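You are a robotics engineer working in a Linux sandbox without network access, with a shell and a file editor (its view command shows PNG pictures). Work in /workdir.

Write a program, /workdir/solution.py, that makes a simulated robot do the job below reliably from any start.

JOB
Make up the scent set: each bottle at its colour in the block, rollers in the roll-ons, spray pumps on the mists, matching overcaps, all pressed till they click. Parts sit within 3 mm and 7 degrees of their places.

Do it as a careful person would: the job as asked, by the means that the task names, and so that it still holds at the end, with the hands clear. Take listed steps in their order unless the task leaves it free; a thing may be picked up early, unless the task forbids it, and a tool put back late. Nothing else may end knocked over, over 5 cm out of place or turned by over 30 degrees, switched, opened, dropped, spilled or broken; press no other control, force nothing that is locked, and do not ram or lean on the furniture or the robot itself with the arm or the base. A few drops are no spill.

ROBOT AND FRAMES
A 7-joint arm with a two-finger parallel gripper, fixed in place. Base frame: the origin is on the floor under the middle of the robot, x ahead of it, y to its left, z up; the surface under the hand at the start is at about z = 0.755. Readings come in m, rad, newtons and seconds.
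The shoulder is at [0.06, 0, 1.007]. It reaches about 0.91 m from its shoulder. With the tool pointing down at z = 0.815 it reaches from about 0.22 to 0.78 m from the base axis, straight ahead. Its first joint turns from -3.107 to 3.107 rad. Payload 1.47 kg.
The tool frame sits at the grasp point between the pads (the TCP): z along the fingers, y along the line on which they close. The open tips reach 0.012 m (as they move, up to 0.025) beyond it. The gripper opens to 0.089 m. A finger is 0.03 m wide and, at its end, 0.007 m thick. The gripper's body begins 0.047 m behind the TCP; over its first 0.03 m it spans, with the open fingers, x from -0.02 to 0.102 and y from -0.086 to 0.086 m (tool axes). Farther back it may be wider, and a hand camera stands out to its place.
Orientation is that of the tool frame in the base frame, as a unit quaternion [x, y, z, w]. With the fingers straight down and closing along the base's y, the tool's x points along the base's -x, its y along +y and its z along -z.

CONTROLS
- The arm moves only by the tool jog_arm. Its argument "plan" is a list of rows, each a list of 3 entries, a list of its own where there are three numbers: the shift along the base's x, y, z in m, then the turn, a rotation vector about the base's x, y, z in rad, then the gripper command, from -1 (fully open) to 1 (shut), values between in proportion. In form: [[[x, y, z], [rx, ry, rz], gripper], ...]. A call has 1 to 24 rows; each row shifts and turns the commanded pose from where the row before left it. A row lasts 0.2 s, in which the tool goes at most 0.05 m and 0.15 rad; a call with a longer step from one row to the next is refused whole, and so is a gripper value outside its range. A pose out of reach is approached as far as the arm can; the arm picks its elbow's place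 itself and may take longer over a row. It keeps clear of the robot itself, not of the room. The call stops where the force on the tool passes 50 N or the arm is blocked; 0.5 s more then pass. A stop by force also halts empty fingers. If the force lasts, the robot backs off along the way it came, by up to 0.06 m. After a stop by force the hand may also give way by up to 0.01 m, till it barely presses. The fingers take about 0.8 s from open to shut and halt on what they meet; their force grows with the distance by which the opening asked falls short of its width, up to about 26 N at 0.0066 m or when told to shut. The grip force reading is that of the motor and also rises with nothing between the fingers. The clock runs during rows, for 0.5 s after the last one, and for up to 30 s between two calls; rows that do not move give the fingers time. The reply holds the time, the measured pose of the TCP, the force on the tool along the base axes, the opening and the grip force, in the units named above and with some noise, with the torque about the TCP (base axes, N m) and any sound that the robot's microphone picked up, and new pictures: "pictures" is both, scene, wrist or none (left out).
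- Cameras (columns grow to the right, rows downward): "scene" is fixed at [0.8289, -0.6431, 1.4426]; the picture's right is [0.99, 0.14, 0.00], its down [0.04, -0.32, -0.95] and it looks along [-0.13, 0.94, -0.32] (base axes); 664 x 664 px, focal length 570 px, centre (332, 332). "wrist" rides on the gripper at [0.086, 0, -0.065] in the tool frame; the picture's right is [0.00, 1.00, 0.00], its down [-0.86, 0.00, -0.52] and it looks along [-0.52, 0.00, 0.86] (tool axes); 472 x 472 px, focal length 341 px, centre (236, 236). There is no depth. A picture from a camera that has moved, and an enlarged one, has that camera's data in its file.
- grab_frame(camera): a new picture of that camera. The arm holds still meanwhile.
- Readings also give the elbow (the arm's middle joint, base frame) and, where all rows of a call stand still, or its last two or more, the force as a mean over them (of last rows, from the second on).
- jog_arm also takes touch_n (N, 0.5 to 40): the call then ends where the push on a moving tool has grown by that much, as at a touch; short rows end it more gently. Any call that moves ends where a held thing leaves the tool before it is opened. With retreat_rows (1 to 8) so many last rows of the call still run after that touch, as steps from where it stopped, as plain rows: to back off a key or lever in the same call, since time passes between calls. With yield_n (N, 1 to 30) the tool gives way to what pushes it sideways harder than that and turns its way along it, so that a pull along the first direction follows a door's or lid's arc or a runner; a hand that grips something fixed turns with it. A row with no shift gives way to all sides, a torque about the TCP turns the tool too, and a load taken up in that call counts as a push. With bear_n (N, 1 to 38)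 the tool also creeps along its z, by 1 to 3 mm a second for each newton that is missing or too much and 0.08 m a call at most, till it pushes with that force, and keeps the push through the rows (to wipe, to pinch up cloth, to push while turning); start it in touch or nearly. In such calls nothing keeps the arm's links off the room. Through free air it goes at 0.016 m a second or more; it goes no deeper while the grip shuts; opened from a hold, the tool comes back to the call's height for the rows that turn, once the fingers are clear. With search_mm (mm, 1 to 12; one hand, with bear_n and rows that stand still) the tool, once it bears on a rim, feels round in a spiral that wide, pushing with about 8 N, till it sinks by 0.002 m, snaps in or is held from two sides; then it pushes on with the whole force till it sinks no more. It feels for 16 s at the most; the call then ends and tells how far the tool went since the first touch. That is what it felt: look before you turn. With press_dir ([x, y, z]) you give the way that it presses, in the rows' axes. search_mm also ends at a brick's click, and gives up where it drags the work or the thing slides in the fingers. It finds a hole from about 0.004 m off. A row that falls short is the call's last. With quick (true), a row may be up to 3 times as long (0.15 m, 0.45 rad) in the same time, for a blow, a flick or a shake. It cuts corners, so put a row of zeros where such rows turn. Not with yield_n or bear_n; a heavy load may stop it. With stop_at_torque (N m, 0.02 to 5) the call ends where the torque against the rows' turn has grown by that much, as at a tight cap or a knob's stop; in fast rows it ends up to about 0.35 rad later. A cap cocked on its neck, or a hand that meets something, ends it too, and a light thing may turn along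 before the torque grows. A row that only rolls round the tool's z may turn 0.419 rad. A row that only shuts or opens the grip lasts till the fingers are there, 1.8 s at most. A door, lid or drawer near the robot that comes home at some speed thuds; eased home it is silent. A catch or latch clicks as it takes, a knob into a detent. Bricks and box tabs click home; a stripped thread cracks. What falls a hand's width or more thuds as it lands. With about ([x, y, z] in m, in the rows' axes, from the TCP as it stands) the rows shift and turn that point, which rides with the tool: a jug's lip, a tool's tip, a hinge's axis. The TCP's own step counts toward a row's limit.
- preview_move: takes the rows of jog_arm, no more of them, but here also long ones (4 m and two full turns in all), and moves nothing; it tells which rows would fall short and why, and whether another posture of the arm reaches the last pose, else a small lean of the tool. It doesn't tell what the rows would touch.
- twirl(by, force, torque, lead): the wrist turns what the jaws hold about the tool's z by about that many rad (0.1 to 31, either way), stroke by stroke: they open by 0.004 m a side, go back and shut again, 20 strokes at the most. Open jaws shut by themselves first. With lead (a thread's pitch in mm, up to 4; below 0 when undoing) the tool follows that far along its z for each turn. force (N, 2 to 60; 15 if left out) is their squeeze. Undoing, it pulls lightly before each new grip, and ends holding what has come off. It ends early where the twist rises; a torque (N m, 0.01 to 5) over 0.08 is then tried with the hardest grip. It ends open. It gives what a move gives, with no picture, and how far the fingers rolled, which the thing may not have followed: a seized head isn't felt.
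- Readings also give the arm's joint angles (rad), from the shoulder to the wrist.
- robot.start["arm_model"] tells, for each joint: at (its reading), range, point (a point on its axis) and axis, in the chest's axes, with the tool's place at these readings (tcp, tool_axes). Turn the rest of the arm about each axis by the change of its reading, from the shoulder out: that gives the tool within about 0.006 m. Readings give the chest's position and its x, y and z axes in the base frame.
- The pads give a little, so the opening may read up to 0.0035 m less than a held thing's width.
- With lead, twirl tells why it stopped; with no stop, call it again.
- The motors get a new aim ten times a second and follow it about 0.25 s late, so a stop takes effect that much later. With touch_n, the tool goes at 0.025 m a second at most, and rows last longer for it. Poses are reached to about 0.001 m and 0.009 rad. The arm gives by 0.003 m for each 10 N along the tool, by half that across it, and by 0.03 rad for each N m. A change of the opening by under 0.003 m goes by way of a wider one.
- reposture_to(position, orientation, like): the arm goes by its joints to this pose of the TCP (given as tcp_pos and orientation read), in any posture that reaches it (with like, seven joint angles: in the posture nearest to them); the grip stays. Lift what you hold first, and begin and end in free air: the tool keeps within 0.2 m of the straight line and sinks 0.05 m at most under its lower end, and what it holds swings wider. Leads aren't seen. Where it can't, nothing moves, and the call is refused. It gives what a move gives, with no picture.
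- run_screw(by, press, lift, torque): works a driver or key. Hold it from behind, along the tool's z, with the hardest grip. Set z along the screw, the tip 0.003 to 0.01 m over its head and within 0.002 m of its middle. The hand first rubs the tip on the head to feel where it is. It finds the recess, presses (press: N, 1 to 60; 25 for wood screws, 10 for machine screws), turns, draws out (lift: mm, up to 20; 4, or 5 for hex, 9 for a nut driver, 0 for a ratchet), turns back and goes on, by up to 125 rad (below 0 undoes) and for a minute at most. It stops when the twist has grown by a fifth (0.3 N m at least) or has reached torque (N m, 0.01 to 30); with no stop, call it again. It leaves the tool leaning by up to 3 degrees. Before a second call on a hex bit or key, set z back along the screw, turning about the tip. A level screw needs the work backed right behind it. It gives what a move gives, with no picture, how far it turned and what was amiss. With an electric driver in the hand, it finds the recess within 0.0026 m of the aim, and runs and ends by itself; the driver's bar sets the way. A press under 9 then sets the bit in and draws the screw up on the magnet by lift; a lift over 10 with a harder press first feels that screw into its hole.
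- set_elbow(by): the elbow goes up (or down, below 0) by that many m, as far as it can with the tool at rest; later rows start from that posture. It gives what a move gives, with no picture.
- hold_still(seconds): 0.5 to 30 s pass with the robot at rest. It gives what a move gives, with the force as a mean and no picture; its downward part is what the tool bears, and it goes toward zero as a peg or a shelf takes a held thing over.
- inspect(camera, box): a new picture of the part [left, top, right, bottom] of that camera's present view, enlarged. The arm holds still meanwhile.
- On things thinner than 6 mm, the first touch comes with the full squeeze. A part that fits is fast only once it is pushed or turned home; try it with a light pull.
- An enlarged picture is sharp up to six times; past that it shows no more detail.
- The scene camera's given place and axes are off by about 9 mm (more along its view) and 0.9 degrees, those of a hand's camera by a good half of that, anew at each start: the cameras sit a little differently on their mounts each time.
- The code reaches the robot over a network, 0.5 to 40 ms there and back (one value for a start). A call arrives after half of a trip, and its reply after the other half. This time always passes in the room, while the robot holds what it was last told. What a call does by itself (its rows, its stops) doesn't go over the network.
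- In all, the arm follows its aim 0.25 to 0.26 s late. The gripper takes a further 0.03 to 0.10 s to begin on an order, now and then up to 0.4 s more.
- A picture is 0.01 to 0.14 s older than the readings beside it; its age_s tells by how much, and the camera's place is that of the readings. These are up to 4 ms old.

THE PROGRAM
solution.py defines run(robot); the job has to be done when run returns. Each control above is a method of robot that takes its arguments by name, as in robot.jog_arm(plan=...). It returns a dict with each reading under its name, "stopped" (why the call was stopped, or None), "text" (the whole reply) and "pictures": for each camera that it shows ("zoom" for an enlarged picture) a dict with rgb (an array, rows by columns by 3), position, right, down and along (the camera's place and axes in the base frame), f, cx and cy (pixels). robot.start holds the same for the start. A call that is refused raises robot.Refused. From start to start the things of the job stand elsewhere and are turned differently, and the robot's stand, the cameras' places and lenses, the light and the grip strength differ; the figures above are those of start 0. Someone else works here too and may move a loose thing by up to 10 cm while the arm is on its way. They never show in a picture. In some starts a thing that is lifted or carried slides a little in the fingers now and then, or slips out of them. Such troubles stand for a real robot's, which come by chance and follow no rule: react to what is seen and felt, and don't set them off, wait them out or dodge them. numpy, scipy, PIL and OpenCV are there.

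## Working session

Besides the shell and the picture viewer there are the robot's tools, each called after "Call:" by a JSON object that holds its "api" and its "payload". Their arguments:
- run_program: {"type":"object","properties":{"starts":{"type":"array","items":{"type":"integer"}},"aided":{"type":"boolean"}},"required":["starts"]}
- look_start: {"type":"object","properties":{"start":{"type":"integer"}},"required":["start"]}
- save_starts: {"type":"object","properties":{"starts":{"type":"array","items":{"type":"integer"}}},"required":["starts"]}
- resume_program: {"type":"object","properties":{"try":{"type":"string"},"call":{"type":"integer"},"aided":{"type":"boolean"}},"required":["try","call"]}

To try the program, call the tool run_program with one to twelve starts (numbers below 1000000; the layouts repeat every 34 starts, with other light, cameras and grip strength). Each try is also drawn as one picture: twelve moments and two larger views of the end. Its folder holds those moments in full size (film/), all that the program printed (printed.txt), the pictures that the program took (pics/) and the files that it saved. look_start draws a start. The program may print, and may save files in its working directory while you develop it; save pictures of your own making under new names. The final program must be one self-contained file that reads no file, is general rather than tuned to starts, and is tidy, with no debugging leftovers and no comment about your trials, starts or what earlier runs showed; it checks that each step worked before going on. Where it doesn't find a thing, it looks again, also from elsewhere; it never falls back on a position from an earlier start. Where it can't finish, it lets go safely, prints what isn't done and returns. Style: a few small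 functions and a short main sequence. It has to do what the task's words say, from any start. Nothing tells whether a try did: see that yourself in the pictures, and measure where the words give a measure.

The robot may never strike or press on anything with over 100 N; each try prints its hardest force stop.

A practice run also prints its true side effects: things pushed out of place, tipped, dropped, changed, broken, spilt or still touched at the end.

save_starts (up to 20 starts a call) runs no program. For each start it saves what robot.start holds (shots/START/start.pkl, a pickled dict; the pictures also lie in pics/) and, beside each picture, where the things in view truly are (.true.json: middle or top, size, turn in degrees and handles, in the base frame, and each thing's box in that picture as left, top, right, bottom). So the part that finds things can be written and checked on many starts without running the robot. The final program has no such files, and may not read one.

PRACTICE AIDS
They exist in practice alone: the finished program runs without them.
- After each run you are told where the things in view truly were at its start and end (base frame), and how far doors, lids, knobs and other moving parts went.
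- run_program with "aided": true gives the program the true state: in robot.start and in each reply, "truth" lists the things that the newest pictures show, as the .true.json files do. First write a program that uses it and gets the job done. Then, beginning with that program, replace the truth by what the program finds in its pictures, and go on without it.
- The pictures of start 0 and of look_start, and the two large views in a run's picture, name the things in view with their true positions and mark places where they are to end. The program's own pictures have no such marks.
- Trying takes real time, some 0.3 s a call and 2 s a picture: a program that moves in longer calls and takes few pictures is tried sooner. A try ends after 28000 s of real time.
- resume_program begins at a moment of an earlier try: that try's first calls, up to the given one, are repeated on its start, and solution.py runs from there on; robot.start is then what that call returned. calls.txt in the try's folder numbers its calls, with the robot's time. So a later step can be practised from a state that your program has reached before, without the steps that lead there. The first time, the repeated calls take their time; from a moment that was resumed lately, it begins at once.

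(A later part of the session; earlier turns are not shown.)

```bash
cd /workdir; sed -n 941,1391p solution.py
```

```text
        hand, views, offset = self.hand, [], RNG.uniform(-4, 4)
        for radius, first, last, count, pitch in RINGS:
            for bearing in heading(np.radians(np.linspace(first, last, count) + offset)):
                eye = np.append((hand.arm.shoulder + radius * bearing)[:2], hand.table + 0.33)
                views.append(hand.station(eye, bearing, pitch))
        return views

    def calibrate(self, views):
        """Finds the white balance, the block, the camera's mounting and, from the label, the jobs."""
        hand, level = self.hand, self.hand.table + BLOCK_TOP
        pixels = np.concatenate([view.rgb[::8, ::8].reshape(-1, 3) for view in views])
        order = np.argsort(pixels.mean(1))
        hand.lens.white = pixels[order[int(0.7 * len(order)):int(0.95 * len(order))]].mean(0)
        dark = np.median([view.rgb[..., 1] for view in views], 0) < 0.35 * hand.lens.white[1]
        hand.lens.fingers = cv2.dilate(dark.astype(np.uint8), disc(6)) > 0
        block = guess_block([patch for view in views for patch in patches(view, level)], level)
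        for angle in (1.9, -1.9):
            bearing = turn(angle * UP) @ hand.arm.outward(block.origin)
            views = views + [hand.station(block.origin + 0.13 * bearing + 0.27 * UP, bearing, -0.45)]
        sightings = [patch for view in views for patch in patches(view, level)]
        if fit_block(block, sightings, hand.lens) > 0.6:
            raise Loss("the pictures of the block do not agree")
        mists = read_mists(block, {view for view, _, _ in sightings})
        hand.table, self.block = block.origin[2] - BLOCK_TOP, block
        self.jobs = [(BOTTLE, colour) for colour in block.order]
        self.jobs += [(ROLLER, colour) for colour in block.order if colour not in mists]
        self.jobs += [(PUMP, colour) for colour in mists]
        self.jobs += [(MIST_CAP if colour in mists else ROLL_ON_CAP, colour) for colour in block.order]

    def locate_block(self):
        """Measures the block anew by its patches, and looks from higher up if they are not in view."""
        height = 0.27
        for _ in range(4):
            block, across = self.block, heading(self.block.yaw + np.pi / 2)
            side = np.copysign(1, across @ self.hand.arm.outward(block.origin))
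            view = self.hand.station(block.point(0, -0.045) + height * UP, side * across, 0.16 * side - 0.28)
            sightings, fitted = list(patches(view, block.origin[2])), replace(block, origin=block.origin.copy())
            if len(sightings) < 3 or fit_block(fitted, sightings) > 1.2:
                height = 0.38
                continue
            self.block = fitted
            if height < 0.3 and apart(fitted.outline(), block.outline()).max() < 0.02:
                return
            height = 0.27
        raise Loss("the block is not where it was")

    def shows(self, job):
        """Whether a part is seen in its seat, if need be after the block has been measured anew."""
        if self.hand.sees(self.seat(*job), SEATED_SCORE):
            return True
        self.locate_block()
        return self.hand.sees(self.seat(*job), SEATED_SCORE)

    def inspect(self, spot, colour, sides=3):
        """The missing part of a colour that best fits close-ups of a spot."""
        views, fits = list(self.hand.look_round(spot, sides)), []
        for _ in range(2):
            for shape in self.missing(colour):
                fits += fit_resting(views, spot, self.hand.table, shape, colour)
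            part = max(fits, key=lambda part: part.score)
            if not DOUBTFUL_SCORE < part.score < SURE_SCORE:
                break
            spot = part.middle
        return right_way_up(views, part) if part.shape.name == "overcap" else part

    def wants(self, part, least):
        """Whether a fit is good enough, new and of a shape that is missing."""
        known = any(np.linalg.norm(part.middle - other.middle) < 0.012 for other in self.parts())
        return part.score > least and part.shape in self.missing(part.colour) and not known

    def find(self, spots, colour):
        """Notes the missing parts of a colour at these spots. Doubtful fits get a second, longer look."""
        doubts = []
        for spot in spots:
            if self.missing(colour) and not any(part.covers(spot, 0.006) for part in self.parts()):
                part = self.inspect(spot, colour)
                (self.loose if self.wants(part, LEAST_SCORE) else doubts).append(part)
        doubts = [part for part in best_first(doubts) if self.wants(part, DOUBTFUL_SCORE)]
        for part in best_first(self.inspect(part.middle, colour, 6) for part in doubts[:4]):
            if self.wants(part, LEAST_SCORE - 0.05):
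                self.loose.append(part)

    def search(self, views, colour):
        """Drops the parts of a colour that the views no longer show, and finds those that are missing."""
        spots = likely_spots(views, self.hand.table, colour, self.block.cloud(-22, 8, 0))
        spots = [spot for spot in spots if 0.29 < apart(spot, self.hand.arm.shoulder) < 0.88
                 and self.hand.arm.outward(spot) @ heading(np.pi / 4) > 0.5]
        def shown(part):
            return any(part.covers(spot, 0.01) for spot in spots)
        self.loose = [part for part in self.loose if part.colour != colour or shown(part)]
        stack = [self.seat(*job) for job in self.done if job[1] == colour]
        if stack and not shown(stack[0]) and not self.hand.sees(stack[-1], SEATED_SCORE):
            self.done = [job for job in self.done if job[1] != colour]
        self.find(spots[:10 if colour else 18], colour)

    def survey(self):
        """Looks over the whole bench, measures the parts that are still needed and maps the rest."""
        views = self.sweep()
        if self.block:
            self.refind_block(views)
        else:
            self.calibrate(views)
        for colour in [*COLOURS, None]:
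            self.search(views, colour)
        self.chart(views)
        self.stale = False

    def chart(self, views):
        """Maps all but the block and the parts. A standing pump hides the post that it stands in."""
        table, known = self.hand.table, np.concatenate([self.block.cloud(), *map(Part.cloud, self.parts())])
        self.heights = np.maximum(height_map(views, table, known), woodwork(views, table, known))
        cv2.fillConvexPoly(self.heights, cells(self.block.outline(6 * MM)), 0)
        for part in self.loose:
            if part.shape is PUMP and part.axis[2] > 0.95:
                cv2.circle(self.heights, cells(part.middle), 6, part.middle[2] + 9 * MM - table, -1)
        self.bare = bare_table(views, table, known)
        self.known_table += [*self.block.outline(0.04), *(part.middle for part in self.loose)]

    def refind_block(self, views):
        sightings = [patch for view in views for patch in patches(view, self.block.origin[2])]
        if len(sightings) > 10:
            fit_block(self.block, sightings)
        self.locate_block()

    def free_spot(self):
        """A place on the bare table, between things known to be on it, with room all round."""
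        free = (raised(self.heights, self.hand.table, self.block, self.parts()) < 2 * MM) & self.bare
        room = cv2.distanceTransform(free.astype(np.uint8), cv2.DIST_L2, 5) * CELL
        hull = cv2.convexHull(cells(np.array(self.known_table)))
        amid = cv2.fillConvexPoly(np.zeros(free.shape, np.uint8), hull, 1) > 0
        spots = places(amid, self.hand.table)
        merit = np.minimum(room[amid], 0.06) - 0.15 * abs(apart(spots, self.hand.arm.shoulder) - 0.47)
        return spots[merit.argmax()]


# ---------------------------------------------------------------- choosing grasps

def side_grips(shape, angle):
    """Grips across a shape whose axis leans by an angle in the plane of the pads.

    Each is a row of the part's middle and axis in the tool frame, its width, the length of the
    line on which the pads touch it, and whether they stay clear of its host when it is seated.
    """
    x, z = np.meshgrid(*[np.arange(-64, 65) * MM] * 2)
    axis = np.array([np.sin(angle), 0, -np.cos(angle)])
    height, across = shape.length / 2 + x * axis[0] + z * axis[2], z * axis[0] - x * axis[2]
    over_table = height + shape.seat
    host = np.where(over_table < BLOCK_TOP + 3 * MM, 1, BOTTLE.radius(over_table - HOLE_FLOOR) * (shape is not BOTTLE))
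    width, host_width = (cv2.dilate(np.sqrt(np.maximum(radius ** 2 - across ** 2, 0)), np.ones((41, 33)))
                         for radius in (shape.radius(height), host))
    middles = np.dstack([-x, 0 * x, PAD_MIDDLE - z])
    usable = middles[..., 2] - shape.depth(axis) > -12 * MM
    usable[1::2, ::2] = usable[::2, 1::2] = False
    for low, high, radius in zip(shape.heights, shape.heights[1:], shape.radii):
        if high - low > 5 * MM and abs(shape.radius(high - MM) - radius) < 0.1 * MM:
            line = ramp(abs(across), MM, 0) * ((low < height) & (height < high))
            touch = [cv2.boxFilter(line, -1, size, normalize=False) * MM for size in ((29, 39), (25, 33), (17, 27))]
            fits = usable & (width < radius + 0.2 * MM) & (touch[int(radius < 3 * MM)] > 4 * MM)
            seatable = (host_width < radius - 0.5 * MM) & (radius == shape.radii.max()) & (abs(angle) < 1.06)
            yield from np.c_[middles[fits], np.tile([*axis, 2 * radius], (fits.sum(), 1)),
                             np.mean(touch, 0)[fits], seatable[fits]]


@cache
def grips(shape):
    """The columns of all grips of a shape. Short parts can also be held by their ends."""
    rows = [row for angle in np.radians(np.arange(-150, 151, 7.5)) for row in side_grips(shape, angle)]
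    if shape.length < 40 * MM:
        for x, z in product(range(-12, 13, 3), range(14, 23)):
            rows.append((x * MM, 0, z * MM, 0, 1, 0, shape.length, 4 * MM, 0))
    rows = np.array(rows)
    return rows[:, :3], rows[:, 3:6], rows[:, 6], rows[:, 7], rows[:, 8] > 0


def grip_costs(shape, direct):
    """How poor each grip is for going directly to the seat, or else for laying the part down."""
    middles, axes, widths, touches, seatable = grips(shape)
    slant = np.arccos(-axes[:, 2])
    costs = 1.5 * ramp(touches, 13 * MM, 2 * MM) + 5 * np.linalg.norm(middles - 0.01 * UP, axis=1)
    costs += 0.6 * ramp(widths, 2 * shape.radii.max(), 0)
    return costs + (np.where(seatable, 0.65 * slant ** 2, np.inf) if direct else 0.7 * np.sin(2 * slant) ** 2)


def turn_costs(bench, part, axes):
    """How poor each way to turn the tool at a part is: far from upright, out of reach or tried in vain."""
    leans = np.arccos(np.clip(-axes[..., 2, 2], -1, 1))
    costs, allowed = np.where(leans < 1.06, 0.65 * leans ** 2, np.inf), leans < 1.06
    costs[allowed] += reach_cost(bench.hand, part.middle - 0.015 * axes[allowed][:, :, 2], axes[allowed])
    for place, tried in bench.mishaps:
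        costs += 1.5 * ramp(abs((axes * tried).sum(-2)).min(-1), 0.8, 1) * part.covers(place, 0.02)
    return costs


def clash(obstacles, positions, axes, widths):
    """The cost of the hand's nearness to obstacles at each pose, with the fingers round such widths."""
    points = hand_points(0) + np.multiply.outer(widths + 2 * PLAY, hand_points(1) - hand_points(0))
    return obstacles.cost(positions[:, None] + points @ axes.swapaxes(1, 2))


def reach_cost(hand, positions, axes, held=None):
    """Endless where a pose or the hover over it is out of reach, else a little for a rolled or straight wrist."""
    hovers = lifted(positions, axes, hand.table + HOVER, held)
    joints, within = hand.arm.solve(np.r_[positions, hovers], np.r_[axes, axes])
    costs = np.where(within, 0.03 * abs(joints[:, 6]) + 0.6 * ramp(joints[:, 5], 0.35, 0.05), np.inf)
    return costs.reshape(2, -1).max(0)


def placings(hand, held, width, middle, upright, obstacles):
    """Costs, positions and axes that bring a held part to a place, standing or lying, at each heading."""
    base = frame(UP, X) @ frame(held.axis, Y).T if upright else frame(X, UP) @ frame(held.axis, -UP).T
    axes = turn(np.outer(SPINS, UP)) @ base
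    positions = middle - axes @ held.middle
    return reach_cost(hand, positions, axes, held) + clash(obstacles, positions, axes, width), positions, axes


def side_step(axes, side):
    """From a grasp to where the hand comes down: beside it in the plane of the pads, or right at it for side 0."""
    return side * 22 * MM * unit(np.cross(axes[..., 1], UP)) + abs(side) * 2 * MM * UP


def shortlist(bench, part, obstacles, direct, side):
    """The cheapest grip for each turn of the tool, as (cost, number of the grip, tool axes), best first."""
    middles, held_axes, widths = grips(part.shape)[:3]
    held_axes, kinds = np.unique(held_axes, axis=0, return_inverse=True)
    rolls = frame(part.axis, np.cross(part.axis, UP + 1e-3 * X)) @ turn(np.outer(SPINS, UP))
    axes = rolls @ frame(held_axes, Y + 1e-6 * X).swapaxes(1, 2)[:, None]
    costs = grip_costs(part.shape, direct)[:, None] + turn_costs(bench, part, axes)[kinds]
    costs[(widths < 2 * part.shape.radii.max()) & (side != 0)] = np.inf
    costs = costs.ravel()
    order, found = np.argsort(costs)[:np.isfinite(costs).sum()], {}
    for batch in (order[first:first + 2000] for first in range(0, len(order), 2000)):
        if found and costs[batch[0]] > min(found.values())[0] + 0.3:
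            break
        rows, spins = np.divmod(batch, len(SPINS))
        poses = axes[kinds[rows], spins]
        positions = part.middle - np.einsum("nij,nj->ni", poses, middles[rows])
        clear = (positions[:, 2:] + poses[:, 2] @ PAD_TIPS.T).min(1) > bench.hand.table + MM
        entries = positions + side_step(poses, side)
        clashes = clash(obstacles, entries[clear], poses[clear], widths[rows[clear]])
        totals = costs[batch][clear] + (2 if side else 1) * clashes
        for total, row, spin in zip(totals, rows[clear], spins[clear]):
            found[kinds[row], spin] = min(found.get((kinds[row], spin), (np.inf,)), (total, row, spin))
    return [(total, row, axes[kinds[row], spin]) for total, row, spin in sorted(found.values())]


@dataclass
class Grasp:
    cost: float
    position: np.ndarray = None
    axes: np.ndarray = None
    aside: np.ndarray = None
    width: float = 0.0
    direct: bool = False
    blocked: bool = True


def best_grasp(bench, part, seat, side):
    """The grasp that is best at the part, on the way in and, if it goes directly there, at its seat."""
    middles, held_axes, widths = grips(part.shape)[:3]
    at_part, at_seat, best = bench.obstacles(part.middle, part), bench.obstacles(seat.middle, seat), Grasp(np.inf)
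    for direct, detour in ((True, 0), (False, 3 + 1.5 * bench.detours)):
        for cost, row, axes in shortlist(bench, part, at_part, direct, side)[:40] if detour < best.cost else []:
            if cost + detour > best.cost:
                break
            held, position = replace(part, middle=middles[row], axis=held_axes[row]), part.middle - axes @ middles[row]
            path = np.array([position + side_step(axes, side) + 0.02 * way_in(axes), position])
            above, there = clash(at_part, path, axes[None], widths[row])
            cost += detour + reach_cost(bench.hand, position[None], axes[None], held)[0]
            cost += 0.5 * above + 0.1 * there * abs(side)
            if direct:
                cost += placings(bench.hand, held, widths[row], seat.middle, True, at_seat)[0].min()
            if cost < best.cost:
                best = Grasp(cost, position, axes, side_step(axes, side), widths[row], direct, there > 3)
    return best


def choose_grasp(bench, part, seat):
    """The best grasp from above or, where that one is blocked as by an overhang, from the side."""
    grasps = [best_grasp(bench, part, seat, 0)]
    if grasps[0].blocked:
        grasps += [best_grasp(bench, part, seat, side) for side in (-1, 1)]
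    grasp = min(grasps, key=lambda grasp: grasp.cost)
    if grasp.position is None:
        raise Setback(f"no grasp of the {part.shape.name} is in reach")
    return grasp


# ---------------------------------------------------------------- the job

def measure_again(bench, part):
    """Replaces a part by what a close look at its place shows."""
    if part in bench.loose:
        bench.loose.remove(part)
    for sides, least in ((3, LEAST_SCORE), (6, LEAST_SCORE - 0.05)):
        again = bench.inspect(part.middle, part.colour, sides)
        if again.shape is part.shape and bench.wants(again, least):
            bench.loose.append(again)
            return again
        if again.score < DOUBTFUL_SCORE - 0.05:
            break
    raise Loss(f"the {part.shape.name} is no longer where it was")


def pick(bench, part, grasp):
    """Checks that the part is still there, grips it and draws it clear."""
    hand, approach = bench.hand, grasp.position + grasp.aside + 0.025 * way_in(grasp.axes)
    hand.go_over(approach, grasp.axes)
    if fit_in_place([hand.close_up(part.middle, 0.05)], part) < 0.7 * part.score:
        again = measure_again(bench, part)
        if np.linalg.norm(again.middle - part.middle) > 1.5 * MM or again.axis @ part.axis < 0.99:
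            raise (Loss if apart(again.middle, part.middle) > 0.02 else Setback)(f"the {part.shape.name} has moved")
        part = again
        hand.go_over(approach, grasp.axes)
    hand.grip(grasp.width + 2 * PLAY)
    path = [approach] if abs(grasp.axes[2, 1]) > 0.05 else []
    path += [grasp.position + grasp.aside] if grasp.aside.any() else []
    arrived = all(hand.feel(stop, grasp.axes) for stop in [*path, grasp.position])
    held = part.seen_from(hand.position, hand.axes)
    if not arrived or abs(hand.grip(0) - grasp.width + 0.5 * MM) > 2 * MM:
        bench.mishaps.append((part.middle, grasp.axes))
        hand.let_go(grasp.width)
        measure_again(bench, part)
        raise Setback("the fingers did not close on the part" if arrived else "the fingers met something on the way")
    bench.loose.remove(part)
    hand.take(held, grasp.aside)


def lay_down(bench):
    """Puts the held part on a free spot, turned so that it is easy to grip again, and measures it there."""
    hand = bench.hand
    hand.rise(HOVER)
    hand.check_hold(6 * MM)
    held = hand.held
    upright = held.axis[2] < -0.8 and held.shape is not PUMP
    for _ in range(3):
        spot = bench.free_spot()
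        middle, obstacles = spot + held.shape.depth(UP if upright else X) * UP, bench.obstacles(spot)
        costs, positions, axes = placings(hand, held, hand.held_width, middle, upright, obstacles)
        if not upright:
            slanted = (replace(held, middle=0.035 * UP, axis=unit([side, 0, -1])) for side in (-1, 1))
            costs += np.min([placings(hand, next_hold, 0.025, middle, False, obstacles)[0] for next_hold in slanted], 0)
        hand.go_over(positions[costs.argmin()], axes[costs.argmin()])
        if not hand.feel(positions[costs.argmin()] - 0.012 * UP):
            part = hand.carried()
            hand.let_go(hand.held_width)
            measure_again(bench, part)
            return
        bench.bare &= cv2.circle(np.ones_like(bench.bare, np.uint8), cells(spot), 25, 0, -1) > 0
    raise Setback("no place to lay the part down was found")


def bring(bench, job):
    """Carries the held part over its seat."""
    hand, seat = bench.hand, bench.seat(*job)
    obstacles = bench.obstacles(seat.middle, seat)
    costs, positions, axes = placings(hand, hand.held, hand.held_width, seat.middle, True, obstacles)
    hand.go_over(positions[costs.argmin()], axes[costs.argmin()])


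def insert(hand, seat):
    """Lowers the held part into its host and presses it home. Returns whether it is there.

    The part may sit some millimetres higher or lower in the fingers than it is thought to.
    """
    axes = Rotation.align_vectors(UP, hand.carried().axis)[0].as_matrix() @ hand.axes
    position, depth = seat.middle - axes @ hand.held.middle, seat.shape.entry - seat.shape.seat
    hand.clicked = False
    def short_by(low, high):
        return not hand.clicked and low < hand.position[2] - position[2] < high
    outside = min(0.6 * depth, 10 * MM), depth + 10 * MM
    hand.feel(position + (depth + 7 * MM) * UP, axes)
    for force in (3, 8, 8):
        if short_by(*outside):
            hand.feel(position - 7 * MM * UP, axes, force)
    if short_by(*outside):
        hand.press(8 if seat.shape is BOTTLE else 18, search_mm=4)
    if seat.shape is BOTTLE:
        return short_by(-6 * MM, 10 * MM)
    for force in (18, 30):
        if short_by(-6 * MM, 10 * MM):
            hand.press(force)
    return hand.clicked or short_by(-6 * MM, 3 * MM)


def fit_part(bench, job):
    """Seats the held part and lets go of it, checking by depth, click and a look that it is home."""
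    hand, shape = bench.hand, job[0]
    for least_slide in (6 * MM, 2 * MM, np.inf):
        bring(bench, job)
        if not bench.block.unmoved(hand.look()):
            bench.locate_block()
            bring(bench, job)
        hand.check_hold(least_slide)
        if insert(hand, bench.seat(*job)):
            part, clicked = hand.carried(), hand.clicked
            hand.let_go(hand.held_width)
            if (clicked or shape is BOTTLE) and bench.shows(job):
                bench.done.append(job)
                return
            bench.loose.append(replace(part, score=LEAST_SCORE))
            raise Setback(f"the {shape.name} did not go home")
        bench.locate_block()
    raise Setback(f"the {shape.name} did not go in")


def do_one(bench, jobs):
    """Does one of the jobs, with the part that has been tried least and lies highest."""
    pairs = [(part, job) for part, job in product(bench.loose, jobs)
             if part.shape is job[0] and part.colour in (None, job[1])]
    if not pairs:
        bench.tries.update(jobs * 3)
        raise Loss(f"no {jobs[0][0].name} was found")
    part, job = min(pairs, key=lambda pair: (bench.trouble(pair[0].middle), -pair[0].middle[2], bench.tries[pair[1]]))
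    bench.tries[job] += 1
    bench.locate_block()
    grasp = choose_grasp(bench, part, bench.seat(*job))
    pick(bench, part, grasp)
    bench.detours += 1
    if grasp.direct:
        fit_part(bench, job)
        bench.detours = 0


def report(bench):
    if not bench.jobs:
        print("Not done: the block was not found.")
    for shape, colour in bench.jobs:
        if (shape, colour) not in bench.done:
            print(f"Not done: the {shape.name} at the {colour} place.")


def run(robot):
    hand = Hand(robot)
    bench = Bench(hand)
    for _ in range(70):
        try:
            if hand.held:
                lay_down(bench)
            elif hand.state["clock"] > TIME_LIMIT or bench.jobs and not bench.next_jobs():
                break
            elif bench.stale:
                hand.clear()
                bench.survey()
            else:
                do_one(bench, bench.next_jobs())
        except Setback as setback:
            print(f"Setback: {setback}.")
            bench.stale |= isinstance(setback, Loss)
    with suppress(Setback):
        hand.clear()
    report(bench)
```

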